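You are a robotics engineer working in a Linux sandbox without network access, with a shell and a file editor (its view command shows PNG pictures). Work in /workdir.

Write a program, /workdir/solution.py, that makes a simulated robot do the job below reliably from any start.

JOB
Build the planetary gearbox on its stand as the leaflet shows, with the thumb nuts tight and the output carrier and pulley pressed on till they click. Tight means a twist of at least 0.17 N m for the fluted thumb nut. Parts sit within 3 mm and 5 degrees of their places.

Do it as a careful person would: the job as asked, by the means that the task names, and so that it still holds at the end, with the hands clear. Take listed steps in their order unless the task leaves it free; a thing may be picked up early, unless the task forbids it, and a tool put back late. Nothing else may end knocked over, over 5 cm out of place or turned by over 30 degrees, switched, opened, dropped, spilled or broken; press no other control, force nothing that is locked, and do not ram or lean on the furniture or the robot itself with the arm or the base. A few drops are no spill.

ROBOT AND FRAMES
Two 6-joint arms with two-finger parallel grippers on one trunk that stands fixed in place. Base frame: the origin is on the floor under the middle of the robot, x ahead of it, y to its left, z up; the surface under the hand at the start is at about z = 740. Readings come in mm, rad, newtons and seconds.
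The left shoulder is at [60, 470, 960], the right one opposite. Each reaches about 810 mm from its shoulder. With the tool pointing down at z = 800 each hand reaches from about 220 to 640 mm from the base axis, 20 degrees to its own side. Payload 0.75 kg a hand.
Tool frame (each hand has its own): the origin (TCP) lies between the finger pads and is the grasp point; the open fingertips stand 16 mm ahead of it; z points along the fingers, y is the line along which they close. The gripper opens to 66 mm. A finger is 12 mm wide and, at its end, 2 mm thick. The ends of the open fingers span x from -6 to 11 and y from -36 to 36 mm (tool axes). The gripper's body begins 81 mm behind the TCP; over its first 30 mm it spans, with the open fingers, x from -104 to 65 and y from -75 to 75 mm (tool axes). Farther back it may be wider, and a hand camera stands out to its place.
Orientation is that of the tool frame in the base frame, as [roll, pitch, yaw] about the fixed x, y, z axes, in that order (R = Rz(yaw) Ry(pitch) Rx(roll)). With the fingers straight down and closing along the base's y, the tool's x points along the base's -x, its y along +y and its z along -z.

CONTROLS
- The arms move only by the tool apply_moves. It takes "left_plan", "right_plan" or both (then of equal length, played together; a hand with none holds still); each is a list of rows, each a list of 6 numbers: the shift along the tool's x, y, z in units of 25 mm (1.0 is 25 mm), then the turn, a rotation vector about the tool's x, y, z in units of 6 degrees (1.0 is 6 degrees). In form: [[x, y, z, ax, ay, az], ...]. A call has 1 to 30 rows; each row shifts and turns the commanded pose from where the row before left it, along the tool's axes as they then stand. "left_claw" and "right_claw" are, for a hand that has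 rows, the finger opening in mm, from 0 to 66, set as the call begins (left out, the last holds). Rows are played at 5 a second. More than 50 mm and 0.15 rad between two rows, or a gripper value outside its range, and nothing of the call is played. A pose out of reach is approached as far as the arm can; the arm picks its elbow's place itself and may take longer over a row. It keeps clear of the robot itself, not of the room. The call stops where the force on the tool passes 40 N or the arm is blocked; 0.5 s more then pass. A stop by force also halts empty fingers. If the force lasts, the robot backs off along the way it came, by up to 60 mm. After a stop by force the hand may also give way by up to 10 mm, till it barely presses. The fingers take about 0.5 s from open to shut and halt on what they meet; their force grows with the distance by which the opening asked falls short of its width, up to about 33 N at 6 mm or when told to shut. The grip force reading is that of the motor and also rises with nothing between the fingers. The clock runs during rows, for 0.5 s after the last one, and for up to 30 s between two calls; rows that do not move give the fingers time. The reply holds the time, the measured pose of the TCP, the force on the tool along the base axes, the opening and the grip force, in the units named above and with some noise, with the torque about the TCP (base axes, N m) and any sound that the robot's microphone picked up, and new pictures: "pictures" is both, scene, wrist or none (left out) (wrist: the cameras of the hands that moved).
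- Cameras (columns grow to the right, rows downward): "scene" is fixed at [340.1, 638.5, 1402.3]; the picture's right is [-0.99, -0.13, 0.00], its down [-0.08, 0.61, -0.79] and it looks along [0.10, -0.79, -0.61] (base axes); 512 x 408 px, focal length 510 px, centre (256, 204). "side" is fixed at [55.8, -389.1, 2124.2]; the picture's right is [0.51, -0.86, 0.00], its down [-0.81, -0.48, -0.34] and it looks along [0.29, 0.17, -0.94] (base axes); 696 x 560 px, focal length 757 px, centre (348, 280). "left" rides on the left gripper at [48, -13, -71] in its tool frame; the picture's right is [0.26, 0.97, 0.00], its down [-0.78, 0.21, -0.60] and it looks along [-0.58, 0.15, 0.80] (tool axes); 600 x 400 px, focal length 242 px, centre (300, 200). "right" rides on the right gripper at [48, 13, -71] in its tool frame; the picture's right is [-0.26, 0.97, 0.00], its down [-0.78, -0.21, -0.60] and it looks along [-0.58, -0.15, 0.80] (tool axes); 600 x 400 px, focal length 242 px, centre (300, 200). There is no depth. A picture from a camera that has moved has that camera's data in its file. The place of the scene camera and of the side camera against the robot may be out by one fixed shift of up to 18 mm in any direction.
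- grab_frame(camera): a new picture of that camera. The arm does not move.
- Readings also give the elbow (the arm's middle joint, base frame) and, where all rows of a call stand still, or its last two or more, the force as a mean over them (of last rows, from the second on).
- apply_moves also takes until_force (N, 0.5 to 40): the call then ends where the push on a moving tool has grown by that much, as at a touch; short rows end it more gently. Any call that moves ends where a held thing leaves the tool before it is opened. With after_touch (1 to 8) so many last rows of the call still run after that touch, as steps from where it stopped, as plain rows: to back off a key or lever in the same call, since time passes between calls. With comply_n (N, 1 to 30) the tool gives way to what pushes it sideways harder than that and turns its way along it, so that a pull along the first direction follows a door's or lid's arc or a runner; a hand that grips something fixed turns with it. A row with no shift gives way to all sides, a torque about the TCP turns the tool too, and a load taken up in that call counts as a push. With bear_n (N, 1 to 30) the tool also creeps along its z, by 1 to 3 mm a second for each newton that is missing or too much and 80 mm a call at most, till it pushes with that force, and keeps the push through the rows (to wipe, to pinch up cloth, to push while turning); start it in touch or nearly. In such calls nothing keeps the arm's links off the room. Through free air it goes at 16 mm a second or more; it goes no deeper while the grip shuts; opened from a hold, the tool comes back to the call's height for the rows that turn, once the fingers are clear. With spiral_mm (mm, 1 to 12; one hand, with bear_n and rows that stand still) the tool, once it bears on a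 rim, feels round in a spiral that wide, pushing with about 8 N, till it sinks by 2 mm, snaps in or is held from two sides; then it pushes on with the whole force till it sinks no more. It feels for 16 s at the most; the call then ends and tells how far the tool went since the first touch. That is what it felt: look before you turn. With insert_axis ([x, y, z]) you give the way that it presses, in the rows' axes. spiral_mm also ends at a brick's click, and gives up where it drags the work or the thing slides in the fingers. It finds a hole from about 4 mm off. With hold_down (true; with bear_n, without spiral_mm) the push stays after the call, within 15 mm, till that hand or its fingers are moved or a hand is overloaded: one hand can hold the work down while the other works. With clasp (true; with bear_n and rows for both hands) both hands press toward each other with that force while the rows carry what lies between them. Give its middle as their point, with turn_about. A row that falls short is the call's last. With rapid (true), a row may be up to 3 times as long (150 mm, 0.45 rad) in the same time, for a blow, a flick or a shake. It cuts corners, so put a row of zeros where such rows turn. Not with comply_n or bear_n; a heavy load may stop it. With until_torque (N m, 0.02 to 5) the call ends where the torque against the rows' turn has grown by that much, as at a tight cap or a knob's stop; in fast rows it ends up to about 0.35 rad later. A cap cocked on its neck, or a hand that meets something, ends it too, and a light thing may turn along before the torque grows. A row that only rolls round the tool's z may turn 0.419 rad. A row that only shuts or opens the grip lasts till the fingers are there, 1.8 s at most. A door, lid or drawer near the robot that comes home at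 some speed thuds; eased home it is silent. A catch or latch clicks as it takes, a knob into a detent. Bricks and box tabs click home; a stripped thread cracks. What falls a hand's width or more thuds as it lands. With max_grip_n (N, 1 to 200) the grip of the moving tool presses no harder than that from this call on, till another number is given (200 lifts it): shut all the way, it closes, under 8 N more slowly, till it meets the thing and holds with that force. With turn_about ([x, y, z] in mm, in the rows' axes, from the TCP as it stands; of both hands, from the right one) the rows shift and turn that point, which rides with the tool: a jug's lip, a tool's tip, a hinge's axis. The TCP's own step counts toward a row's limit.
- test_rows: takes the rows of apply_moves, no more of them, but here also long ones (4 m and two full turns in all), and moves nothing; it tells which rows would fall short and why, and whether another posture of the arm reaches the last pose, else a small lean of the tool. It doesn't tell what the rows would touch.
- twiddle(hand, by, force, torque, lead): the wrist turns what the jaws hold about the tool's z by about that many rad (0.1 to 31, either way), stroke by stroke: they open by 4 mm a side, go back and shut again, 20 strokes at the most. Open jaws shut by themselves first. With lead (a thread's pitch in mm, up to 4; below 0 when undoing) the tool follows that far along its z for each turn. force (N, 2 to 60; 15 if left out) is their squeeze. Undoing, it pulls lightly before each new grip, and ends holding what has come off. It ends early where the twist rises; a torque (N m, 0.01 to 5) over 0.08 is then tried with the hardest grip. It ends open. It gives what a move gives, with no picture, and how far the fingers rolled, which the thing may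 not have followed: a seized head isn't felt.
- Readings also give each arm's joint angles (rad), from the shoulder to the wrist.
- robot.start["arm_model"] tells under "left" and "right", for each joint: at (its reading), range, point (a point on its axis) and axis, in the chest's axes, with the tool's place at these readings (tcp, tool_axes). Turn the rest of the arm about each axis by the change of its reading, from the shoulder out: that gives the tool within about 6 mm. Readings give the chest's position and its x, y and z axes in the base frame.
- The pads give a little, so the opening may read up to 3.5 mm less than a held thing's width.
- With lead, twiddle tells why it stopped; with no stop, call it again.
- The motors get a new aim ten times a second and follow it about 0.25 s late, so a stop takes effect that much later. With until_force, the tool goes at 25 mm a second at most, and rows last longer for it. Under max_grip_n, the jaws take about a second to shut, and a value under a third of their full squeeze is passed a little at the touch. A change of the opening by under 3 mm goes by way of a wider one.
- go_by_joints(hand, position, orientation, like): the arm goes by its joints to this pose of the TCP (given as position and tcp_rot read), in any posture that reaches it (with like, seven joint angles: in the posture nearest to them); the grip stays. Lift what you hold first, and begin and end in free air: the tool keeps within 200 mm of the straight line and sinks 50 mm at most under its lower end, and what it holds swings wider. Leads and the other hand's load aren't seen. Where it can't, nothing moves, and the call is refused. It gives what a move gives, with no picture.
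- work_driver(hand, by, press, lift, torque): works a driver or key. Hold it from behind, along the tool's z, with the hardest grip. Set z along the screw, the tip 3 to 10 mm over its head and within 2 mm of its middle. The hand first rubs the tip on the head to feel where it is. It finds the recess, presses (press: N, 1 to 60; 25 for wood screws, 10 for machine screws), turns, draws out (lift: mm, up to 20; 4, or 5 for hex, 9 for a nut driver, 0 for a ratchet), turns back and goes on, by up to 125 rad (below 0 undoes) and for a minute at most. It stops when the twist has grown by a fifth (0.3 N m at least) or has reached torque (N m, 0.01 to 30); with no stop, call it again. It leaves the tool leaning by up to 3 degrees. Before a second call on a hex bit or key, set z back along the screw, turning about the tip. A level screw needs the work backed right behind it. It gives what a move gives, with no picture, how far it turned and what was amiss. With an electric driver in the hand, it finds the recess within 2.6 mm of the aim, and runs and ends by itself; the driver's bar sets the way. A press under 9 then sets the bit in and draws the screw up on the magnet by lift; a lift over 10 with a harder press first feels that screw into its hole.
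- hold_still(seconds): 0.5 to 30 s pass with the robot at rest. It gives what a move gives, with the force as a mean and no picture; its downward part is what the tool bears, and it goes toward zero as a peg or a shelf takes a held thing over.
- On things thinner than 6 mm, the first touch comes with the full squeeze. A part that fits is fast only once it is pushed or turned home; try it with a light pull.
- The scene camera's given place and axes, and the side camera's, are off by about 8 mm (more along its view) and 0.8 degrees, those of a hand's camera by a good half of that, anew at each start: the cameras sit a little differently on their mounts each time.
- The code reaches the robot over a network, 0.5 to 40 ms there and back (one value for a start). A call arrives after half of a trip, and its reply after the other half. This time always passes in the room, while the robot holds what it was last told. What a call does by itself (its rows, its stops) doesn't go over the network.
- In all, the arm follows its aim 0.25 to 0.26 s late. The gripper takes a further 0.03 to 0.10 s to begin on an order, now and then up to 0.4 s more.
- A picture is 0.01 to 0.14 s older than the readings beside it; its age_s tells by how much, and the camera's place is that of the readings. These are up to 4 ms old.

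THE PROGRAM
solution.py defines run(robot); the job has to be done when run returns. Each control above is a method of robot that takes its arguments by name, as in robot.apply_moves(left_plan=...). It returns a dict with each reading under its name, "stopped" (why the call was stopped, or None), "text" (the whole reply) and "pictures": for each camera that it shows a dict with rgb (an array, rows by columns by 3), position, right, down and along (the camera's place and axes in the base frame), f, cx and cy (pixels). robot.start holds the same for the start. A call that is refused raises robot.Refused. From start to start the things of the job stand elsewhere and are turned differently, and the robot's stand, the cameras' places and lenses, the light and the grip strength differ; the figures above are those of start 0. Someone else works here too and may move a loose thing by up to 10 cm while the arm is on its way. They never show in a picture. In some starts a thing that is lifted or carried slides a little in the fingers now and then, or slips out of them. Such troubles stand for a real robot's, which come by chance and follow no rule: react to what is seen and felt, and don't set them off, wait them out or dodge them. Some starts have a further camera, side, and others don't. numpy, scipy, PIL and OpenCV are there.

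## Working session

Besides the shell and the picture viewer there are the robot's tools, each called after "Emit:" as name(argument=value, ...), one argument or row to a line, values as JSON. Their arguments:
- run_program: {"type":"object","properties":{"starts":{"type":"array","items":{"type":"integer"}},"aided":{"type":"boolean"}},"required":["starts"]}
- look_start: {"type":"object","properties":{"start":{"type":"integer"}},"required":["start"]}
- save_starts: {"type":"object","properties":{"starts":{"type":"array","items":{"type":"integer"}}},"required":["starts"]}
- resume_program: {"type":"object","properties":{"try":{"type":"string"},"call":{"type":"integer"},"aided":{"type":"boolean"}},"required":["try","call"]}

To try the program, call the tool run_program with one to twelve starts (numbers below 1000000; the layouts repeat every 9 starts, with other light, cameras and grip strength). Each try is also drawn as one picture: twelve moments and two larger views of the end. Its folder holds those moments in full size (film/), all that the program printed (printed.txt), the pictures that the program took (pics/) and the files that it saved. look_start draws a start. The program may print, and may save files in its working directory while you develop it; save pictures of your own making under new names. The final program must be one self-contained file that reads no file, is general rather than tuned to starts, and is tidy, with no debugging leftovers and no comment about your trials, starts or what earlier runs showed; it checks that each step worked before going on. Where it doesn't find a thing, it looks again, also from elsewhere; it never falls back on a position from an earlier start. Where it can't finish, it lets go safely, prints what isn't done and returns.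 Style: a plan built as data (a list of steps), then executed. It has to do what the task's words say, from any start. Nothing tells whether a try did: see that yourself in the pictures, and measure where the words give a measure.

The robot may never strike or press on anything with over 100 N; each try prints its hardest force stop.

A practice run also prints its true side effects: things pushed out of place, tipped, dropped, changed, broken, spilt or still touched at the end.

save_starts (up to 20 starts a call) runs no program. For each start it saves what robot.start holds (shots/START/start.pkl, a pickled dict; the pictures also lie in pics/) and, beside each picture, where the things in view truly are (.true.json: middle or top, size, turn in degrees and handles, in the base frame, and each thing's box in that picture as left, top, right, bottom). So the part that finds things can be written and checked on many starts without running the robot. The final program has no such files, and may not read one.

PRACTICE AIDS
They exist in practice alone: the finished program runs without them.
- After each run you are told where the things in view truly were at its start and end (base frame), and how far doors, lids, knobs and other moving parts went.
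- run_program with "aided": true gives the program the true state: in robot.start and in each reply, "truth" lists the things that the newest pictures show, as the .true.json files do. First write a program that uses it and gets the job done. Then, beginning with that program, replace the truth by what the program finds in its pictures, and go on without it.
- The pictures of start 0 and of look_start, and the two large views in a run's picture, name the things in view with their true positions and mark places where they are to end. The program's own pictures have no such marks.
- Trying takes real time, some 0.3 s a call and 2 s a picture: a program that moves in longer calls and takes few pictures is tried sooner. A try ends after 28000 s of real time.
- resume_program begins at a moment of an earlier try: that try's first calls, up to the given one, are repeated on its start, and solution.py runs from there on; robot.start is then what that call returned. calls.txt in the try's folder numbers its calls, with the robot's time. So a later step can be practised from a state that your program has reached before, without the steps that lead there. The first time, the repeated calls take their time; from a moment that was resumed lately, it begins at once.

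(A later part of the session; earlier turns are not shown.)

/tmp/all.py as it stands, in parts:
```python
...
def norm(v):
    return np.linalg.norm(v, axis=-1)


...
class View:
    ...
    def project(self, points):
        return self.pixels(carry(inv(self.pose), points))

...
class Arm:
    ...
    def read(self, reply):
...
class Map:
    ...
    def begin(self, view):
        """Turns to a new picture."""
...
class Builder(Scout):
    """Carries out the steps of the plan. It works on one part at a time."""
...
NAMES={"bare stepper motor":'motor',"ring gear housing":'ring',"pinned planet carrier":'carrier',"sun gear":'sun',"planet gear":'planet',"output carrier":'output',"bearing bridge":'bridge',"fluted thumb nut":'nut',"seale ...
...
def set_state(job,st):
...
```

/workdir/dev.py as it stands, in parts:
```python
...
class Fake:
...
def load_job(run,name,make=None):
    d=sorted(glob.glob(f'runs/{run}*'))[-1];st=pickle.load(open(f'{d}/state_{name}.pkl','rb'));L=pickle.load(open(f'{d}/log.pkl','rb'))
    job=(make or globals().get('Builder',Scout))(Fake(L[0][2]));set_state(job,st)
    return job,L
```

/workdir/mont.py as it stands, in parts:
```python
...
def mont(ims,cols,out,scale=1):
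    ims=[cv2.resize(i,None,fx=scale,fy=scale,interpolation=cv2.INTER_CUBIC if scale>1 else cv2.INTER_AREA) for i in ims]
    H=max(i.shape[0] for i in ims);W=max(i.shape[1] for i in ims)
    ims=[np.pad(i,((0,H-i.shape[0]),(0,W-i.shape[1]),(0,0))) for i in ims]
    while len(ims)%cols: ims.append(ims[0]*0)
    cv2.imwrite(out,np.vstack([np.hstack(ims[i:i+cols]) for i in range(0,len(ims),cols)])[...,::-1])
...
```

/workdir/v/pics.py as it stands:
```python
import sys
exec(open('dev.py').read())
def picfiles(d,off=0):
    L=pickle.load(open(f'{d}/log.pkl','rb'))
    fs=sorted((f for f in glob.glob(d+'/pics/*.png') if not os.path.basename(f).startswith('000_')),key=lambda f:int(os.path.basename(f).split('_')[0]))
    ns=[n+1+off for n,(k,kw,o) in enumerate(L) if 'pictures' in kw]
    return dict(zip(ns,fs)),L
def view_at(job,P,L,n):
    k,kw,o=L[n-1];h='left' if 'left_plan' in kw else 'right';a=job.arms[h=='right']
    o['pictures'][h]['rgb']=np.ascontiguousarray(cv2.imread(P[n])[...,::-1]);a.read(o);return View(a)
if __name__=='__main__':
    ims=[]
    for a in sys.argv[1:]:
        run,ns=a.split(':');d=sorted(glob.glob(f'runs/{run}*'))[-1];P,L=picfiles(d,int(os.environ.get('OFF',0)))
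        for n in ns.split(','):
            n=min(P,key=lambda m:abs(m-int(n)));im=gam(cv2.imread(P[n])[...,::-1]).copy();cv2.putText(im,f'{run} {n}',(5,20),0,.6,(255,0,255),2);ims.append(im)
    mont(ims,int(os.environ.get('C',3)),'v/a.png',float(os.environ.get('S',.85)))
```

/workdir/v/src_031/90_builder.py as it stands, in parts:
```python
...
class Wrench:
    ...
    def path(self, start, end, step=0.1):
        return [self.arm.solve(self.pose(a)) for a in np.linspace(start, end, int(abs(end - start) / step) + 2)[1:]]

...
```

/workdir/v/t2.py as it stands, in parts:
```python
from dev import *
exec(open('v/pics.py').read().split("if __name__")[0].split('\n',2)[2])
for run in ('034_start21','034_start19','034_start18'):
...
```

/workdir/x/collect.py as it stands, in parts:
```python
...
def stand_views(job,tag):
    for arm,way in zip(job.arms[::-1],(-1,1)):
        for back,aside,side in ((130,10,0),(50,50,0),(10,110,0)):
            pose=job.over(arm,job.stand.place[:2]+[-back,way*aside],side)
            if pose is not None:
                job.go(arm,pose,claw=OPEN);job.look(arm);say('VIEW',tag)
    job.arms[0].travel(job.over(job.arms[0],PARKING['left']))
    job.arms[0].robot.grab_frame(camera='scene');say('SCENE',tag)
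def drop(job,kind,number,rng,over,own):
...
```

Emit:
run_program(
  starts=[0,1,2,3,4,5,6,7,8,9,10,11],
  aided=true,
)

```text
start 0: the program ran to its end; ended at 205 s after 91 calls; force stops 0; side effects: gb pulley is still touched; picture: runs/035_start0/film.png
truly, at the start (base frame, mm): sun gear middle [351.0, -125.0, 749.0], turned -113.0 degrees; bare stepper motor middle [408.0, -50.0, 771.0], turned -55.0 degrees; ring gear housing middle [639.0, 43.0, 751.0], turned -88.0 degrees; pinned planet carrier middle [616.0, 197.0, 755.0], turned -69.0 degrees; bearing bridge middle [654.0, -227.0, 758.0], turned -88.0 degrees; sealed bearing middle [575.0, -262.0, 744.0], turned -115.0 degrees; spacer collar middle [474.0, -424.0, 744.0], turned -96.0 degrees; planet gear middle [453.0, -200.0, 749.0], turned 68.0 degrees; planet gear middle [440.0, -275.0, 749.0], turned 150.0 degrees; planet gear middle [450.0, -138.0, 749.0], turned 18.0 degrees; planet gear middle [548.0, -204.0, 749.0], turned 87.0 degrees; output carrier middle [557.0, -354.0, 765.0], turned -91.0 degrees; belt pulley middle [342.0, -339.0, 748.0], turned -108.0 degrees; fluted thumb nut middle [633.0, -425.0, 748.0], turned -78.0 degrees; fluted thumb nut middle [706.0, -447.0, 748.0], turned -114.0 degrees; fluted thumb nut middle [435.0, -505.0, 748.0], turned -64.0 degrees
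truly, at the end (base frame, mm): sun gear middle [351.0, -125.0, 749.0], turned -113.0 degrees; bare stepper motor middle [525.0, -93.0, 771.0], turned 91.0 degrees; ring gear housing middle [639.0, 43.0, 751.0], turned -88.0 degrees; pinned planet carrier middle [616.0, 197.0, 755.0], turned -69.0 degrees; bearing bridge middle [654.0, -227.0, 758.0], turned -88.0 degrees; sealed bearing middle [575.0, -262.0, 744.0], turned -115.0 degrees; spacer collar middle [474.0, -424.0, 744.0], turned -96.0 degrees; planet gear middle [453.0, -200.0, 749.0], turned 68.0 degrees; planet gear middle [440.0, -275.0, 749.0], turned 150.0 degrees; planet gear middle [450.0, -138.0, 749.0], turned 18.0 degrees; planet gear middle [548.0, -204.0, 749.0], turned 87.0 degrees; output carrier middle [557.0, -354.0, 765.0], turned -91.0 degrees; belt pulley middle [343.0, -338.0, 782.0], turned -108.0 degrees; fluted thumb nut middle [633.0, -425.0, 748.0], turned -78.0 degrees; fluted thumb nut middle [706.0, -447.0, 748.0], turned -114.0 degrees; fluted thumb nut middle [435.0, -505.0, 748.0], turned -64.0 degrees
CRASH

start 1: the program ran to its end; ended at 305 s after 149 calls; force stops 0; side effects: gb planet2 is still touched; picture: runs/035_start1/film.png
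truly, at the start (base frame, mm): sun gear middle [466.0, -68.0, 749.0], turned -94.0 degrees; bare stepper motor middle [391.0, 6.0, 771.0], turned -89.0 degrees; ring gear housing middle [695.0, 153.0, 751.0], turned -89.0 degrees; pinned planet carrier middle [466.0, 134.0, 755.0], turned -54.0 degrees; bearing bridge middle [657.0, -192.0, 758.0], turned -79.0 degrees; sealed bearing middle [733.0, -299.0, 744.0], turned -114.0 degrees; spacer collar middle [619.0, -384.0, 744.0], turned -124.0 degrees; planet gear middle [470.0, -131.0, 749.0], turned 84.0 degrees; planet gear middle [384.0, -215.0, 749.0], turned 109.0 degrees; planet gear middle [558.0, -133.0, 749.0], turned 38.0 degrees; planet gear middle [527.0, -227.0, 749.0], turned 108.0 degrees; output carrier middle [633.0, -305.0, 765.0], turned -61.0 degrees; belt pulley middle [494.0, -365.0, 748.0], turned -61.0 degrees; fluted thumb nut middle [747.0, -395.0, 748.0], turned -66.0 degrees; fluted thumb nut middle [628.0, -449.0, 748.0], turned -123.0 degrees; fluted thumb nut middle [443.0, -391.0, 748.0], turned -114.0 degrees
truly, at the end (base frame, mm): sun gear middle [466.0, -68.0, 749.0], turned -94.0 degrees; bare stepper motor middle [585.0, -40.0, 777.0], turned 180.0 degrees; ring gear housing middle [597.0, -38.0, 852.0], turned -88.0 degrees; pinned planet carrier middle [466.0, 134.0, 755.0], turned -54.0 degrees; bearing bridge middle [657.0, -192.0, 758.0], turned -79.0 degrees; sealed bearing middle [733.0, -299.0, 744.0], turned -114.0 degrees; spacer collar middle [619.0, -384.0, 744.0], turned -124.0 degrees; planet gear middle [470.0, -131.0, 749.0], turned 84.0 degrees; planet gear middle [384.0, -215.0, 749.0], turned 109.0 degrees; planet gear middle [557.0, -133.0, 778.0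], turned 38.0 degrees; planet gear middle [527.0, -227.0, 749.0], turned 108.0 degrees; output carrier middle [633.0, -305.0, 765.0], turned -61.0 degrees; belt pulley middle [494.0, -365.0, 748.0], turned -61.0 degrees; fluted thumb nut middle [747.0, -395.0, 748.0], turned -66.0 degrees; fluted thumb nut middle [628.0, -449.0, 748.0], turned -123.0 degrees; fluted thumb nut middle [443.0, -391.0, 748.0], turned -114.0 degrees
CRASH

start 2: the program ran to its end; ended at 430 s after 251 calls; force stops 0; side effects: gb pulley is still touched; picture: runs/035_start2/film.png
truly, at the start (base frame, mm): sun gear middle [438.0, -141.0, 749.0], turned -70.0 degrees; bare stepper motor middle [526.0, 107.0, 771.0], turned -113.0 degrees; ring gear housing middle [655.0, 83.0, 751.0], turned -95.0 degrees; pinned planet carrier middle [429.0, 160.0, 755.0], turned -75.0 degrees; bearing bridge middle [688.0, -173.0, 758.0], turned -95.0 degrees; sealed bearing middle [684.0, -326.0, 744.0], turned -104.0 degrees; spacer collar middle [614.0, -384.0, 744.0], turned -105.0 degrees; planet gear middle [397.0, -201.0, 749.0], turned 76.0 degrees; planet gear middle [502.0, -222.0, 749.0], turned 137.0 degrees; planet gear middle [492.0, -123.0, 749.0], turned 47.0 degrees; planet gear middle [603.0, -184.0, 749.0], turned 72.0 degrees; output carrier middle [595.0, -302.0, 765.0], turned -56.0 degrees; belt pulley middle [430.0, -365.0, 748.0], turned -122.0 degrees; fluted thumb nut middle [718.0, -396.0, 748.0], turned -96.0 degrees; fluted thumb nut middle [616.0, -469.0, 748.0], turned -59.0 degrees; fluted thumb nut middle [565.0, -412.0, 748.0], turned -119.0 degrees
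truly, at the end (base frame, mm): sun gear middle [438.0, -141.0, 749.0], turned -70.0 degrees; bare stepper motor middle [585.0, -40.0, 777.0], turned -90.0 degrees; ring gear housing middle [593.0, -40.0, 795.0], turned -90.0 degrees; pinned planet carrier middle [604.0, -28.0, 822.0], turned -91.0 degrees; bearing bridge middle [688.0, -173.0, 758.0], turned -95.0 degrees; sealed bearing middle [684.0, -326.0, 744.0], turned -104.0 degrees; spacer collar middle [614.0, -384.0, 744.0], turned -105.0 degrees; planet gear middle [397.0, -201.0, 749.0], turned 76.0 degrees; planet gear middle [502.0, -222.0, 749.0], turned 137.0 degrees; planet gear middle [492.0, -123.0, 749.0], turned 47.0 degrees; planet gear middle [603.0, -184.0, 749.0], turned 72.0 degrees; output carrier middle [595.0, -302.0, 765.0], turned -56.0 degrees; belt pulley middle [432.0, -366.0, 783.0], turned -122.0 degrees; fluted thumb nut middle [718.0, -396.0, 748.0], turned -96.0 degrees; fluted thumb nut middle [616.0, -469.0, 748.0], turned -59.0 degrees; fluted thumb nut middle [565.0, -412.0, 748.0], turned -119.0 degrees
CRASH

start 3: the program ran to its end; ended at 635 s after 334 calls; force stops 0; side effects: gb collar is still touched; picture: runs/035_start3/film.png
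truly, at the start (base frame, mm): sun gear middle [505.0, -155.0, 749.0], turned -81.0 degrees; bare stepper motor middle [487.0, 75.0, 771.0], turned -92.0 degrees; ring gear housing middle [680.0, 121.0, 751.0], turned -76.0 degrees; pinned planet carrier middle [424.0, 165.0, 755.0], turned -106.0 degrees; bearing bridge middle [684.0, -98.0, 758.0], turned -108.0 degrees; sealed bearing middle [703.0, -248.0, 744.0], turned -57.0 degrees; spacer collar middle [600.0, -416.0, 744.0], turned -52.0 degrees; planet gear middle [383.0, -115.0, 749.0], turned 40.0 degrees; planet gear middle [379.0, -266.0, 749.0], turned 111.0 degrees; planet gear middle [468.0, -73.0, 749.0], turned -7.0 degrees; planet gear middle [473.0, -205.0, 749.0], turned 101.0 degrees; output carrier middle [590.0, -305.0, 765.0], turned -68.0 degrees; belt pulley middle [437.0, -263.0, 748.0], turned -107.0 degrees; fluted thumb nut middle [674.0, -320.0, 748.0], turned -79.0 degrees; fluted thumb nut middle [723.0, -402.0, 748.0], turned -67.0 degrees; fluted thumb nut middle [533.0, -434.0, 748.0], turned -119.0 degrees
truly, at the end (base frame, mm): sun gear middle [539.0, 2.0, 755.0], turned 96.0 degrees; bare stepper motor middle [585.0, -39.0, 777.0], turned -90.0 degrees; ring gear housing middle [593.0, -40.0, 795.0], turned -90.0 degrees; pinned planet carrier middle [585.0, -39.0, 805.0], turned 179.0 degrees; bearing bridge middle [684.0, -98.0, 758.0], turned -108.0 degrees; sealed bearing middle [703.0, -248.0, 744.0], turned -57.0 degrees; spacer collar middle [601.0, -416.0, 775.0], turned -51.0 degrees; planet gear middle [383.0, -115.0, 749.0], turned 40.0 degrees; planet gear middle [379.0, -266.0, 749.0], turned 111.0 degrees; planet gear middle [468.0, -73.0, 749.0],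 turned -7.0 degrees; planet gear middle [473.0, -205.0, 749.0], turned 101.0 degrees; output carrier middle [590.0, -305.0, 765.0], turned -68.0 degrees; belt pulley middle [437.0, -263.0, 748.0], turned -107.0 degrees; fluted thumb nut middle [674.0, -320.0, 748.0], turned -79.0 degrees; fluted thumb nut middle [723.0, -402.0, 748.0], turned -67.0 degrees; fluted thumb nut middle [533.0, -434.0, 748.0], turned -119.0 degrees
CRASH

start 4: the program ran to its end; ended at 709 s after 411 calls; force stops 0; side effects: gb bearing is still touched; picture: runs/035_start4/film.png
truly, at the start (base frame, mm): sun gear middle [505.0, -64.0, 749.0], turned -104.0 degrees; bare stepper motor middle [480.0, 69.0, 771.0], turned -103.0 degrees; ring gear housing middle [659.0, 117.0, 751.0], turned -94.0 degrees; pinned planet carrier middle [430.0, 209.0, 755.0], turned -92.0 degrees; bearing bridge middle [658.0, -197.0, 758.0], turned -96.0 degrees; sealed bearing middle [696.0, -285.0, 744.0], turned -91.0 degrees; spacer collar middle [589.0, -415.0, 744.0], turned -75.0 degrees; planet gear middle [444.0, -208.0, 749.0], turned 103.0 degrees; planet gear middle [483.0, -315.0, 749.0], turned 122.0 degrees; planet gear middle [498.0, -175.0, 749.0], turned 32.0 degrees; planet gear middle [441.0, -128.0, 749.0], turned 100.0 degrees; output carrier middle [585.0, -305.0, 765.0], turned -60.0 degrees; belt pulley middle [418.0, -347.0, 748.0], turned -111.0 degrees; fluted thumb nut middle [715.0, -377.0, 748.0], turned -79.0 degrees; fluted thumb nut middle [598.0, -468.0, 748.0], turned -84.0 degrees; fluted thumb nut middle [467.0, -428.0, 748.0], turned -69.0 degrees
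truly, at the end (base frame, mm): sun gear middle [585.0, -40.0, 804.0], turned -114.0 degrees; bare stepper motor middle [585.0, -40.0, 777.0], turned -180.0 degrees; ring gear housing middle [582.0, -46.0, 795.0], turned 150.0 degrees; pinned planet carrier middle [585.0, -40.0, 805.0], turned 2.0 degrees; bearing bridge middle [658.0, -197.0, 758.0], turned -96.0 degrees; sealed bearing middle [694.0, -285.0, 767.0], turned -91.0 degrees; spacer collar middle [589.0, -415.0, 744.0], turned -75.0 degrees; planet gear middle [565.0, -25.0, 807.0], turned 70.0 degrees; planet gear middle [483.0, -315.0, 749.0], turned 122.0 degrees; planet gear middle [609.0, -39.0, 804.0], turned -14.0 degrees; planet gear middle [597.0, -28.0, 822.0], turned 158.0 degrees; output carrier middle [585.0, -305.0, 765.0], turned -60.0 degrees; belt pulley middle [418.0, -347.0, 748.0], turned -111.0 degrees; fluted thumb nut middle [454.0, -259.0, 747.0], turned 173.0 degrees; fluted thumb nut middle [598.0, -468.0, 748.0], turned -84.0 degrees; fluted thumb nut middle [467.0, -428.0, 748.0], turned -69.0 degrees
CRASH

start 5: the program ran to its end; ended at 973 s after 547 calls; force stops 0; side effects: gb pulley is still touched; picture: runs/035_start5/film.png
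truly, at the start (base frame, mm): sun gear middle [501.0, -97.0, 749.0], turned -72.0 degrees; bare stepper motor middle [444.0, 21.0, 771.0], turned -74.0 degrees; ring gear housing middle [654.0, 131.0, 751.0], turned -105.0 degrees; pinned planet carrier middle [519.0, 227.0, 755.0], turned -92.0 degrees; bearing bridge middle [686.0, -221.0, 758.0], turned -100.0 degrees; sealed bearing middle [661.0, -320.0, 744.0], turned -79.0 degrees; spacer collar middle [498.0, -313.0, 744.0], turned -68.0 degrees; planet gear middle [448.0, -152.0, 749.0], turned 94.0 degrees; planet gear middle [504.0, -259.0, 749.0], turned 102.0 degrees; planet gear middle [504.0, -160.0, 749.0], turned 55.0 degrees; planet gear middle [587.0, -192.0, 749.0], turned 42.0 degrees; output carrier middle [585.0, -305.0, 765.0], turned -60.0 degrees; belt pulley middle [446.0, -273.0, 748.0], turned -55.0 degrees; fluted thumb nut middle [699.0, -382.0, 748.0], turned -63.0 degrees; fluted thumb nut middle [510.0, -397.0, 748.0], turned -126.0 degrees; fluted thumb nut middle [455.0, -382.0, 748.0], turned -51.0 degrees
truly, at the end (base frame, mm): sun gear middle [585.0, -40.0, 804.0], turned -73.0 degrees; bare stepper motor middle [585.0, -40.0, 777.0], turned -90.0 degrees; ring gear housing middle [582.0, -46.0, 795.0], turned 150.0 degrees; pinned planet carrier middle [585.0, -40.0, 805.0], turned -4.0 degrees; bearing bridge middle [686.0, -221.0, 758.0], turned -100.0 degrees; sealed bearing middle [661.0, -320.0, 744.0], turned -79.0 degrees; spacer collar middle [498.0, -313.0, 744.0], turned -68.0 degrees; planet gear middle [583.0, -64.0, 804.0], turned 145.0 degrees; planet gear middle [568.0, -21.0, 810.0], turned 148.0 degrees; planet gear middle [609.0, -42.0, 804.0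], turned 22.0 degrees; planet gear middle [587.0, -16.0, 804.0], turned 52.0 degrees; output carrier middle [585.0, -305.0, 765.0], turned -60.0 degrees; belt pulley middle [450.0, -274.0, 782.0], turned -55.0 degrees; fluted thumb nut middle [699.0, -382.0, 748.0], turned -63.0 degrees; fluted thumb nut middle [510.0, -397.0, 748.0], turned -126.0 degrees; fluted thumb nut middle [455.0, -382.0, 748.0], turned -51.0 degrees
CRASH

start 6: the program ran to its end; ended at 844 s after 550 calls; force stops 0; side effects: gb pulley is still touched; picture: runs/035_start6/film.png
truly, at the start (base frame, mm): sun gear middle [507.0, -106.0, 749.0], turned -104.0 degrees; bare stepper motor middle [463.0, 24.0, 771.0], turned -116.0 degrees; ring gear housing middle [689.0, 139.0, 751.0], turned -103.0 degrees; pinned planet carrier middle [455.0, 138.0, 755.0], turned -66.0 degrees; bearing bridge middle [675.0, -137.0, 758.0], turned -114.0 degrees; sealed bearing middle [703.0, -294.0, 744.0], turned -60.0 degrees; spacer collar middle [497.0, -250.0, 744.0], turned -55.0 degrees; planet gear middle [435.0, -224.0, 749.0], turned 85.0 degrees; planet gear middle [481.0, -296.0, 749.0], turned 166.0 degrees; planet gear middle [558.0, -169.0, 749.0], turned 29.0 degrees; planet gear middle [452.0, -134.0, 749.0], turned 103.0 degrees; output carrier middle [585.0, -305.0, 765.0], turned -60.0 degrees; belt pulley middle [408.0, -292.0, 748.0], turned -56.0 degrees; fluted thumb nut middle [758.0, -291.0, 748.0], turned -109.0 degrees; fluted thumb nut middle [671.0, -362.0, 748.0], turned -84.0 degrees; fluted thumb nut middle [572.0, -390.0, 748.0], turned -60.0 degrees
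truly, at the end (base frame, mm): sun gear middle [585.0, -40.0, 804.0], turned -116.0 degrees; bare stepper motor middle [585.0, -40.0, 777.0], turned 180.0 degrees; ring gear housing middle [591.0, -39.0, 795.0], turned -90.0 degrees; pinned planet carrier middle [585.0, -40.0, 805.0], turned -90.0 degrees; bearing bridge middle [675.0, -137.0, 758.0], turned -114.0 degrees; sealed bearing middle [703.0, -294.0, 744.0], turned -60.0 degrees; spacer collar middle [497.0, -250.0, 744.0], turned -55.0 degrees; planet gear middle [585.0, -64.0, 804.0], turned 71.0 degrees; planet gear middle [560.0, -40.0, 804.0], turned 105.0 degrees; planet gear middle [609.0, -40.0, 804.0], turned 15.0 degrees; planet gear middle [584.0, -16.0, 804.0], turned 162.0 degrees; output carrier middle [575.0, -41.0, 843.0], turned -93.0 degrees; belt pulley middle [410.0, -292.0, 781.0], turned -56.0 degrees; fluted thumb nut middle [606.0, -22.0, 813.0], turned -123.0 degrees; fluted thumb nut middle [671.0, -362.0, 748.0], turned -84.0 degrees; fluted thumb nut middle [572.0, -390.0, 748.0], turned -60.0 degrees
CRASH

start 7: the program ran to its end; ended at 1076 s after 681 calls; force stops 0; side effects: gb nut1 on the floor; picture: runs/035_start7/film.png
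truly, at the start (base frame, mm): sun gear middle [441.0, -136.0, 749.0], turned -93.0 degrees; bare stepper motor middle [411.0, -2.0, 771.0], turned -62.0 degrees; ring gear housing middle [657.0, 91.0, 751.0], turned -85.0 degrees; pinned planet carrier middle [499.0, 187.0, 755.0], turned -101.0 degrees; bearing bridge middle [679.0, -167.0, 758.0], turned -113.0 degrees; sealed bearing middle [708.0, -278.0, 744.0], turned -63.0 degrees; spacer collar middle [599.0, -412.0, 744.0], turned -96.0 degrees; planet gear middle [471.0, -212.0, 749.0], turned 80.0 degrees; planet gear middle [469.0, -284.0, 749.0], turned 158.0 degrees; planet gear middle [482.0, -64.0, 749.0], turned -15.0 degrees; planet gear middle [586.0, -163.0, 749.0], turned 103.0 degrees; output carrier middle [579.0, -299.0, 765.0], turned -88.0 degrees; belt pulley middle [467.0, -370.0, 748.0], turned -109.0 degrees; fluted thumb nut middle [737.0, -401.0, 748.0], turned -117.0 degrees; fluted thumb nut middle [657.0, -384.0, 748.0], turned -110.0 degrees; fluted thumb nut middle [560.0, -394.0, 748.0], turned -100.0 degrees
truly, at the end (base frame, mm): sun gear middle [585.0, -40.0, 804.0], turned -154.0 degrees; bare stepper motor middle [585.0, -40.0, 777.0], turned -90.0 degrees; ring gear housing middle [592.0, -40.0, 795.0], turned -91.0 degrees; pinned planet carrier middle [586.0, -40.0, 805.0], turned 180.0 degrees; bearing bridge middle [605.0, -145.0, 758.0], turned 150.0 degrees; sealed bearing middle [547.0, 53.0, 744.0], turned -51.0 degrees; spacer collar middle [715.0, -76.0, 749.0], turned -79.0 degrees; planet gear middle [585.0, -63.0, 804.0], turned 135.0 degrees; planet gear middle [562.0, -39.0, 804.0], turned 79.0 degrees; planet gear middle [609.0, -40.0, 804.0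], turned -46.0 degrees; planet gear middle [586.0, -15.0, 804.0], turned 108.0 degrees; output carrier middle [586.0, -40.0, 839.0], turned -91.0 degrees; belt pulley middle [720.0, 112.0, 753.0], turned 163.0 degrees; fluted thumb nut middle [737.0, -401.0, 748.0], turned -117.0 degrees; fluted thumb nut middle [-640.0, -400.0, 12.0], turned 13.0 degrees; fluted thumb nut middle [560.0, -394.0, 748.0], turned -100.0 degrees

start 8: the program ran to its end; ended at 1114 s after 716 calls; force stops 0; side effects: none; picture: runs/035_start8/film.png
truly, at the start (base frame, mm): sun gear middle [466.0, -81.0, 749.0], turned -116.0 degrees; bare stepper motor middle [436.0, 22.0, 771.0], turned -110.0 degrees; ring gear housing middle [630.0, 79.0, 751.0], turned -88.0 degrees; pinned planet carrier middle [561.0, 208.0, 755.0], turned -43.0 degrees; bearing bridge middle [674.0, -162.0, 758.0], turned -100.0 degrees; sealed bearing middle [686.0, -329.0, 744.0], turned -63.0 degrees; spacer collar middle [514.0, -340.0, 744.0], turned -117.0 degrees; planet gear middle [404.0, -187.0, 749.0], turned 40.0 degrees; planet gear middle [441.0, -251.0, 749.0], turned 113.0 degrees; planet gear middle [544.0, -118.0, 749.0], turned 22.0 degrees; planet gear middle [478.0, -153.0, 749.0], turned 88.0 degrees; output carrier middle [597.0, -301.0, 765.0], turned -53.0 degrees; belt pulley middle [416.0, -310.0, 748.0], turned -114.0 degrees; fluted thumb nut middle [700.0, -259.0, 748.0], turned -64.0 degrees; fluted thumb nut middle [743.0, -353.0, 748.0], turned -86.0 degrees; fluted thumb nut middle [475.0, -411.0, 748.0], turned -106.0 degrees
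truly, at the end (base frame, mm): sun gear middle [585.0, -40.0, 804.0], turned -125.0 degrees; bare stepper motor middle [585.0, -40.0, 777.0], turned -180.0 degrees; ring gear housing middle [592.0, -40.0, 795.0], turned -91.0 degrees; pinned planet carrier middle [585.0, -40.0, 805.0], turned 0.0 degrees; bearing bridge middle [597.0, -40.0, 823.0], turned -90.0 degrees; sealed bearing middle [661.0, 32.0, 744.0], turned 6.0 degrees; spacer collar middle [590.0, 130.0, 749.0], turned -97.0 degrees; planet gear middle [584.0, -64.0, 804.0], turned 18.0 degrees; planet gear middle [561.0, -40.0, 804.0], turned 168.0 degrees; planet gear middle [608.0, -40.0, 804.0], turned 78.0 degrees; planet gear middle [585.0, -16.0, 804.0], turned 46.0 degrees; output carrier middle [585.0, -40.0, 839.0], turned -90.0 degrees; belt pulley middle [574.0, -136.0, 748.0], turned 179.0 degrees; fluted thumb nut middle [523.0, -305.0, 747.0], turned 162.0 degrees; fluted thumb nut middle [615.0, 102.0, 751.0], turned 161.0 degrees; fluted thumb nut middle [475.0, -411.0, 748.0], turned -106.0 degrees

start 9: the program ran to its end; ended at 236 s after 102 calls; force stops 0; side effects: gb pulley is still touched; picture: runs/035_start9/film.png
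truly, at the start (base frame, mm): sun gear middle [351.0, -125.0, 749.0], turned -113.0 degrees; bare stepper motor middle [408.0, -50.0, 771.0], turned -55.0 degrees; ring gear housing middle [639.0, 43.0, 751.0], turned -88.0 degrees; pinned planet carrier middle [616.0, 197.0, 755.0], turned -69.0 degrees; bearing bridge middle [654.0, -227.0, 758.0], turned -88.0 degrees; sealed bearing middle [575.0, -262.0, 744.0], turned -115.0 degrees; spacer collar middle [474.0, -424.0, 744.0], turned -96.0 degrees; planet gear middle [453.0, -200.0, 749.0], turned 68.0 degrees; planet gear middle [440.0, -275.0, 749.0], turned 150.0 degrees; planet gear middle [450.0, -138.0, 749.0], turned 18.0 degrees; planet gear middle [548.0, -204.0, 749.0], turned 87.0 degrees; output carrier middle [557.0, -354.0, 765.0], turned -91.0 degrees; belt pulley middle [342.0, -339.0, 748.0], turned -108.0 degrees; fluted thumb nut middle [633.0, -425.0, 748.0], turned -78.0 degrees; fluted thumb nut middle [706.0, -447.0, 748.0], turned -114.0 degrees; fluted thumb nut middle [435.0, -505.0, 748.0], turned -64.0 degrees
truly, at the end (base frame, mm): sun gear middle [351.0, -125.0, 749.0], turned -113.0 degrees; bare stepper motor middle [533.0, -69.0, 787.0], turned -121.0 degrees; ring gear housing middle [639.0, 43.0, 751.0], turned -88.0 degrees; pinned planet carrier middle [616.0, 197.0, 755.0], turned -69.0 degrees; bearing bridge middle [654.0, -227.0, 758.0], turned -88.0 degrees; sealed bearing middle [575.0, -262.0, 744.0], turned -115.0 degrees; spacer collar middle [474.0, -424.0, 744.0], turned -96.0 degrees; planet gear middle [453.0, -200.0, 749.0], turned 68.0 degrees; planet gear middle [440.0, -275.0, 749.0], turned 150.0 degrees; planet gear middle [450.0, -138.0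, 749.0], turned 18.0 degrees; planet gear middle [548.0, -204.0, 749.0], turned 87.0 degrees; output carrier middle [557.0, -354.0, 765.0], turned -91.0 degrees; belt pulley middle [343.0, -341.0, 781.0], turned -108.0 degrees; fluted thumb nut middle [633.0, -425.0, 748.0], turned -78.0 degrees; fluted thumb nut middle [706.0, -447.0, 748.0], turned -114.0 degrees; fluted thumb nut middle [435.0, -505.0, 748.0], turned -64.0 degrees
CRASH

start 10: the program ran to its end; ended at 270 s after 138 calls; force stops 0; side effects: gb pulley is still touched; picture: runs/035_start10/film.png
truly, at the start (base frame, mm): sun gear middle [466.0, -68.0, 749.0], turned -94.0 degrees; bare stepper motor middle [391.0, 6.0, 771.0], turned -89.0 degrees; ring gear housing middle [695.0, 153.0, 751.0], turned -89.0 degrees; pinned planet carrier middle [466.0, 134.0, 755.0], turned -54.0 degrees; bearing bridge middle [657.0, -192.0, 758.0], turned -79.0 degrees; sealed bearing middle [733.0, -299.0, 744.0], turned -114.0 degrees; spacer collar middle [619.0, -384.0, 744.0], turned -124.0 degrees; planet gear middle [470.0, -131.0, 749.0], turned 84.0 degrees; planet gear middle [384.0, -215.0, 749.0], turned 109.0 degrees; planet gear middle [558.0, -133.0, 749.0], turned 38.0 degrees; planet gear middle [527.0, -227.0, 749.0], turned 108.0 degrees; output carrier middle [633.0, -305.0, 765.0], turned -61.0 degrees; belt pulley middle [494.0, -365.0, 748.0], turned -61.0 degrees; fluted thumb nut middle [747.0, -395.0, 748.0], turned -66.0 degrees; fluted thumb nut middle [628.0, -449.0, 748.0], turned -123.0 degrees; fluted thumb nut middle [443.0, -391.0, 748.0], turned -114.0 degrees
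truly, at the end (base frame, mm): sun gear middle [466.0, -68.0, 749.0], turned -94.0 degrees; bare stepper motor middle [585.0, -40.0, 777.0], turned 180.0 degrees; ring gear housing middle [616.0, -115.0, 758.0], turned -144.0 degrees; pinned planet carrier middle [466.0, 134.0, 755.0], turned -54.0 degrees; bearing bridge middle [657.0, -195.0, 758.0], turned -74.0 degrees; sealed bearing middle [733.0, -299.0, 744.0], turned -114.0 degrees; spacer collar middle [619.0, -384.0, 744.0], turned -124.0 degrees; planet gear middle [470.0, -131.0, 749.0], turned 84.0 degrees; planet gear middle [384.0, -215.0, 749.0], turned 109.0 degrees; planet gear middle [554.0, -139.0, 749.0], turned 44.0 degrees; planet gear middle [527.0, -227.0, 749.0], turned 108.0 degrees; output carrier middle [633.0, -305.0, 765.0], turned -61.0 degrees; belt pulley middle [496.0, -367.0, 780.0], turned -61.0 degrees; fluted thumb nut middle [747.0, -395.0, 748.0], turned -66.0 degrees; fluted thumb nut middle [628.0, -449.0, 748.0], turned -123.0 degrees; fluted thumb nut middle [443.0, -391.0, 748.0], turned -114.0 degrees
CRASH

start 11: the program ran to its end; ended at 467 s after 268 calls; force stops 0; side effects: gb pulley is still touched; picture: runs/035_start11/film.png
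truly, at the start (base frame, mm): sun gear middle [438.0, -141.0, 749.0], turned -70.0 degrees; bare stepper motor middle [526.0, 107.0, 771.0], turned -113.0 degrees; ring gear housing middle [655.0, 83.0, 751.0], turned -95.0 degrees; pinned planet carrier middle [429.0, 160.0, 755.0], turned -75.0 degrees; bearing bridge middle [688.0, -173.0, 758.0], turned -95.0 degrees; sealed bearing middle [684.0, -326.0, 744.0], turned -104.0 degrees; spacer collar middle [614.0, -384.0, 744.0], turned -105.0 degrees; planet gear middle [397.0, -201.0, 749.0], turned 76.0 degrees; planet gear middle [502.0, -222.0, 749.0], turned 137.0 degrees; planet gear middle [492.0, -123.0, 749.0], turned 47.0 degrees; planet gear middle [603.0, -184.0, 749.0], turned 72.0 degrees; output carrier middle [595.0, -302.0, 765.0], turned -56.0 degrees; belt pulley middle [430.0, -365.0, 748.0], turned -122.0 degrees; fluted thumb nut middle [718.0, -396.0, 748.0], turned -96.0 degrees; fluted thumb nut middle [616.0, -469.0, 748.0], turned -59.0 degrees; fluted thumb nut middle [565.0, -412.0, 748.0], turned -119.0 degrees
truly, at the end (base frame, mm): sun gear middle [438.0, -141.0, 749.0], turned -70.0 degrees; bare stepper motor middle [585.0, -40.0, 777.0], turned 180.0 degrees; ring gear housing middle [592.0, -39.0, 795.0], turned -90.0 degrees; pinned planet carrier middle [586.0, -53.0, 823.0], turned 0.0 degrees; bearing bridge middle [688.0, -173.0, 758.0], turned -95.0 degrees; sealed bearing middle [684.0, -326.0, 744.0], turned -104.0 degrees; spacer collar middle [614.0, -384.0, 744.0], turned -105.0 degrees; planet gear middle [397.0, -201.0, 749.0], turned 76.0 degrees; planet gear middle [502.0, -222.0, 749.0], turned 137.0 degrees; planet gear middle [492.0, -123.0,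 749.0], turned 47.0 degrees; planet gear middle [603.0, -184.0, 749.0], turned 72.0 degrees; output carrier middle [595.0, -302.0, 765.0], turned -56.0 degrees; belt pulley middle [430.0, -365.0, 781.0], turned -122.0 degrees; fluted thumb nut middle [718.0, -396.0, 748.0], turned -96.0 degrees; fluted thumb nut middle [616.0, -469.0, 748.0], turned -59.0 degrees; fluted thumb nut middle [565.0, -412.0, 748.0], turned -119.0 degrees
CRASH
```

```bash
cd /workdir && tail -14 runs/035_start0/notes.txt | cut -c1-200; for s in 0 1 2 3 4 5 6 7 8 9 10 11; do echo "== $s"; grep -E "DROP|skip|MISHAP|Error|neg" runs/035_start$s/notes.txt | cut -c1-150; done
```

```text
  File "solution.py", line 1468, in watch
    say(" held", self.where(), truth(self.arm, self.part))  # dev
                 ~~~~~~~~~~^^
  File "solution.py", line 1920, in _where
    t=self.part;seat=self.seat();a=t.holder
                     ~~~~~~~~~^^
  File "solution.py", line 1414, in seat
    carrier, ring = angle_of("carrier", rad(90)), angle_of("ring", rad(10))
                    ~~~~~~~~^^^^^^^^^^^^^^^^^^^^
  File "solution.py", line 1406, in angle_of
    return wrap(yaw_of(self.built(kind)[0].pose) - ahead, period)
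                       ~~~~~~~~~~~~~~~~^^^
IndexError: list index out of range

== 0
[58] DROP motor True 545.2 -74.9
IndexError: list index out of range
== 1
[118] DROP ring True 578.9 -39.3
IndexError: list index out of range
== 2
[214] DROP carrier True 606.5 -34.5
IndexError: list index out of range
== 3
[117] MISHAP it has slipped out of the fingers
[136] MISHAP it has slipped out of the fingers
[212] MISHAP it has slipped out of the fingers
[307] DROP sun True 583.7 -37.9
IndexError: list index out of range
== 4
[320] DROP planet True 593.5 -33.9
[338] skip collar it was not where it had been seen
[356] DROP planet True 578.2 -41.9
[388] neg 2.64 1.00 1.04 2.22 0.41 1.77
[392] DROP nut False 475.0 -225.4
IndexError: list index out of range
== 5
[420] DROP planet True 568.5 -18.2
[535] skip planet the planet was not found
IndexError: list index out of range
== 6
[409] MISHAP it was not where it had been seen
[488] DROP output True 572.8 -44.5
[521] DROP nut True 617.7 -27.8
IndexError: list index out of range
== 7
[530] DROP bridge True 588.7 -45.5
[562] DROP nut True 567.2 -34.3
[599] DROP collar True 613.9 -44.5
[630] DROP bearing True 576.8 -26.5
[666] DROP pulley True 595.0 -33.5
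== 8
[563] DROP nut True 623.0 -47.9
[598] DROP pulley True 578.5 -62.0
[629] DROP bearing True 601.2 -23.2
[662] DROP collar True 609.8 -28.6
[701] DROP nut True 583.5 -26.1
== 9
[73] DROP motor True 532.5 -77.8
IndexError: list index out of range
== 10
[109] DROP ring True 574.1 -39.4
IndexError: list index out of range
== 11
[238] DROP carrier True 591.6 -46.2
IndexError: list index out of range
```

```bash
cd /workdir && cat > v/dsets.py <<'E'
exec(open('v/pics.py').read().split("if __name__")[0].split('\n',1)[1])
def dsets(pat='035'):
    out=[]
    for d in sorted(glob.glob(f'runs/{pat}*'),key=lambda d:(d[:8],int(d.split('start')[1]))):
        P,L=picfiles(d);P=dict(zip([n+1 for n,(k,kw,o) in enumerate(L) if 'pictures' in kw or k=='grab_frame'],sorted((f for f in glob.glob(d+'/pics/*.png') if not os.path.basename(f).startswith('000_')),key=lambda f:int(os.path.basename(f).split('_')[0]))))
        cur=None;ref=[]
        for l in open(d+'/notes.txt'):
            w=l.split()
            if len(w)<2 or not w[0].startswith('['): continue
            n=int(w[0][1:-1])
            if w[1]=='DROP':
                prev=cur;cur=dict(d=d,kind=w[2],over=w[3]=='True',at=np.array(w[4:6],float),views=[],P=P,L=L,n=n,ref=[c for c in out if c['d']==d and c['over']][-1]['views'] if prev else ref);out.append(cur)
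            elif w[1]=='MARK' and cur: cur['mark']=w[2]
            elif w[1]=='VIEW': (cur['views'] if cur else ref).append(n)
        for c in out:
            if c['d']==d:
                before=[t['centre'] for k,kw,o in L[:c['n']-3] for t in o.get('truth',[]) if NAMES.get(t['name'])==c['kind']]
                ts={tuple(t['centre']):t for n in c['views'] for t in L[n-1][2].get('truth',[]) if NAMES.get(t['name'])==c['kind']}
                c['truth']=max(ts.values(),key=lambda t:min(norm(np.subtract(t['centre'],b)) for b in before),default=None)
    return out
if __name__=='__main__':
    ims=[]
    for i,c in enumerate(dsets(sys.argv[1])):
        t=c['truth'];print(i,c['d'],c['kind'],c['at'],t and (t['centre'],t['yaw'],t.get('tilt')),c['views'])
        job,L=load_job(c['d'][5:],c['mark']) if 0 else (None,None)
        job=Builder(Fake(c['L'][0][2]));set_state(job,pickle.load(open(f"{c['d']}/state_{c['mark']}.pkl",'rb')))
        if t is None: continue
        for n in (c['views'][1],c['views'][-2]):
            v=view_at(job,c['P'],c['L'],n);job.map.begin(v);u=v.project(np.array(t['centre'])).astype(int);r=70
            im=np.pad(gam(v.rgb),((300,300),(300,300),(0,0)))[u[1]+300-r:u[1]+300+r,u[0]+300-r:u[0]+300+r]
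            if im.shape[:2]!=(2*r,2*r): continue
            im=cv2.resize(im,None,fx=1.4,fy=1.4,interpolation=2);cv2.putText(im,f"{i} {c['kind']} {t.get('tilt')}",(3,14),0,.5,(255,0,255),1);ims.append(im)
    mont(ims,8,'v/a.png',1)
E
./py v/dsets.py 035
```

```text
0 runs/035_start0 motor [545.2 -74.9] ([525.0, -93.0, 771.0], 91.0, 90) [60, 62, 64, 67, 69, 71]
1 runs/035_start1 ring [578.9 -39.3] ([597.0, -38.0, 852.0], -88.0, 0) [121, 123, 125, 128, 130, 132]
2 runs/035_start2 carrier [606.5 -34.5] ([604.0, -28.0, 822.0], -91.0, 4) [218, 220, 222, 225, 227, 229]
3 runs/035_start3 sun [583.7 -37.9] ([539.0, 2.0, 755.0], 96.0, 0) [309, 311, 313, 316, 318, 320]
4 runs/035_start4 planet [593.5 -33.9] ([595.0, -32.0, 824.0], 170.0, 31) [323, 325, 327, 330, 332, 334]
5 runs/035_start4 planet [578.2 -41.9] ([565.0, -25.0, 807.0], 70.0, 97) [358, 360, 362, 365, 367, 369]
6 runs/035_start4 nut [ 475.  -225.4] ([454.0, -259.0, 747.0], 173.0, 180) [395, 397, 399]
7 runs/035_start5 planet [568.5 -18.2] ([568.0, -21.0, 810.0], 148.0, 110) [423, 425, 427, 430, 432, 434]
8 runs/035_start6 output [572.8 -44.5] ([575.0, -41.0, 843.0], -92.0, 15) [490, 492, 494, 497, 499, 501]
9 runs/035_start6 nut [617.7 -27.8] ([606.0, -22.0, 813.0], -123.0, 53) [523, 525, 527, 530, 532, 534]
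10 runs/035_start7 bridge [588.7 -45.5] ([605.0, -145.0, 758.0], 150.0, 180) [532, 534, 536, 539, 541, 543]
11 runs/035_start7 nut [567.2 -34.3] ([562.0, -37.0, 828.0], -155.0, 0) [564, 566, 568, 571, 573, 575]
12 runs/035_start7 collar [613.9 -44.5] ([715.0, -76.0, 749.0], -79.0, 90) [601, 603, 605, 608, 610, 612]
13 runs/035_start7 bearing [576.8 -26.5] ([547.0, 53.0, 744.0], -51.0, 0) [632, 634, 636, 639, 641, 643]
14 runs/035_start7 pulley [595.  -33.5] ([720.0, 112.0, 753.0], 163.0, 55) [668, 670, 672, 675, 677, 679]
15 runs/035_start8 nut [623.  -47.9] ([523.0, -305.0, 747.0], 162.0, 180) [565, 567, 569, 572, 574, 576]
16 runs/035_start8 pulley [578.5 -62. ] ([574.0, -136.0, 748.0], 179.0, 0) [600, 602, 604, 607, 609, 611]
17 runs/035_start8 bearing [601.2 -23.2] ([661.0, 32.0, 744.0], 6.0, 180) [631, 633, 635, 638, 640, 642]
18 runs/035_start8 collar [609.8 -28.6] ([611.0, 42.0, 749.0], -145.0, 90) [664, 666, 668, 671, 673, 675]
19 runs/035_start8 nut [583.5 -26.1] ([615.0, 102.0, 751.0], 161.0, 41) [703, 705, 707, 710, 712, 714]
20 runs/035_start9 motor [532.5 -77.8] ([533.0, -69.0, 787.0], -121.0, 0) [75, 77, 79, 82, 84, 86]
21 runs/035_start10 ring [574.1 -39.4] ([616.0, -115.0, 758.0], -144.0, 11) [112, 114, 116, 119, 121, 123]
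22 runs/035_start11 carrier [591.6 -46.2] ([586.0, -53.0, 823.0], 0.0, 4) [242, 244, 246, 249, 251, 253]
```

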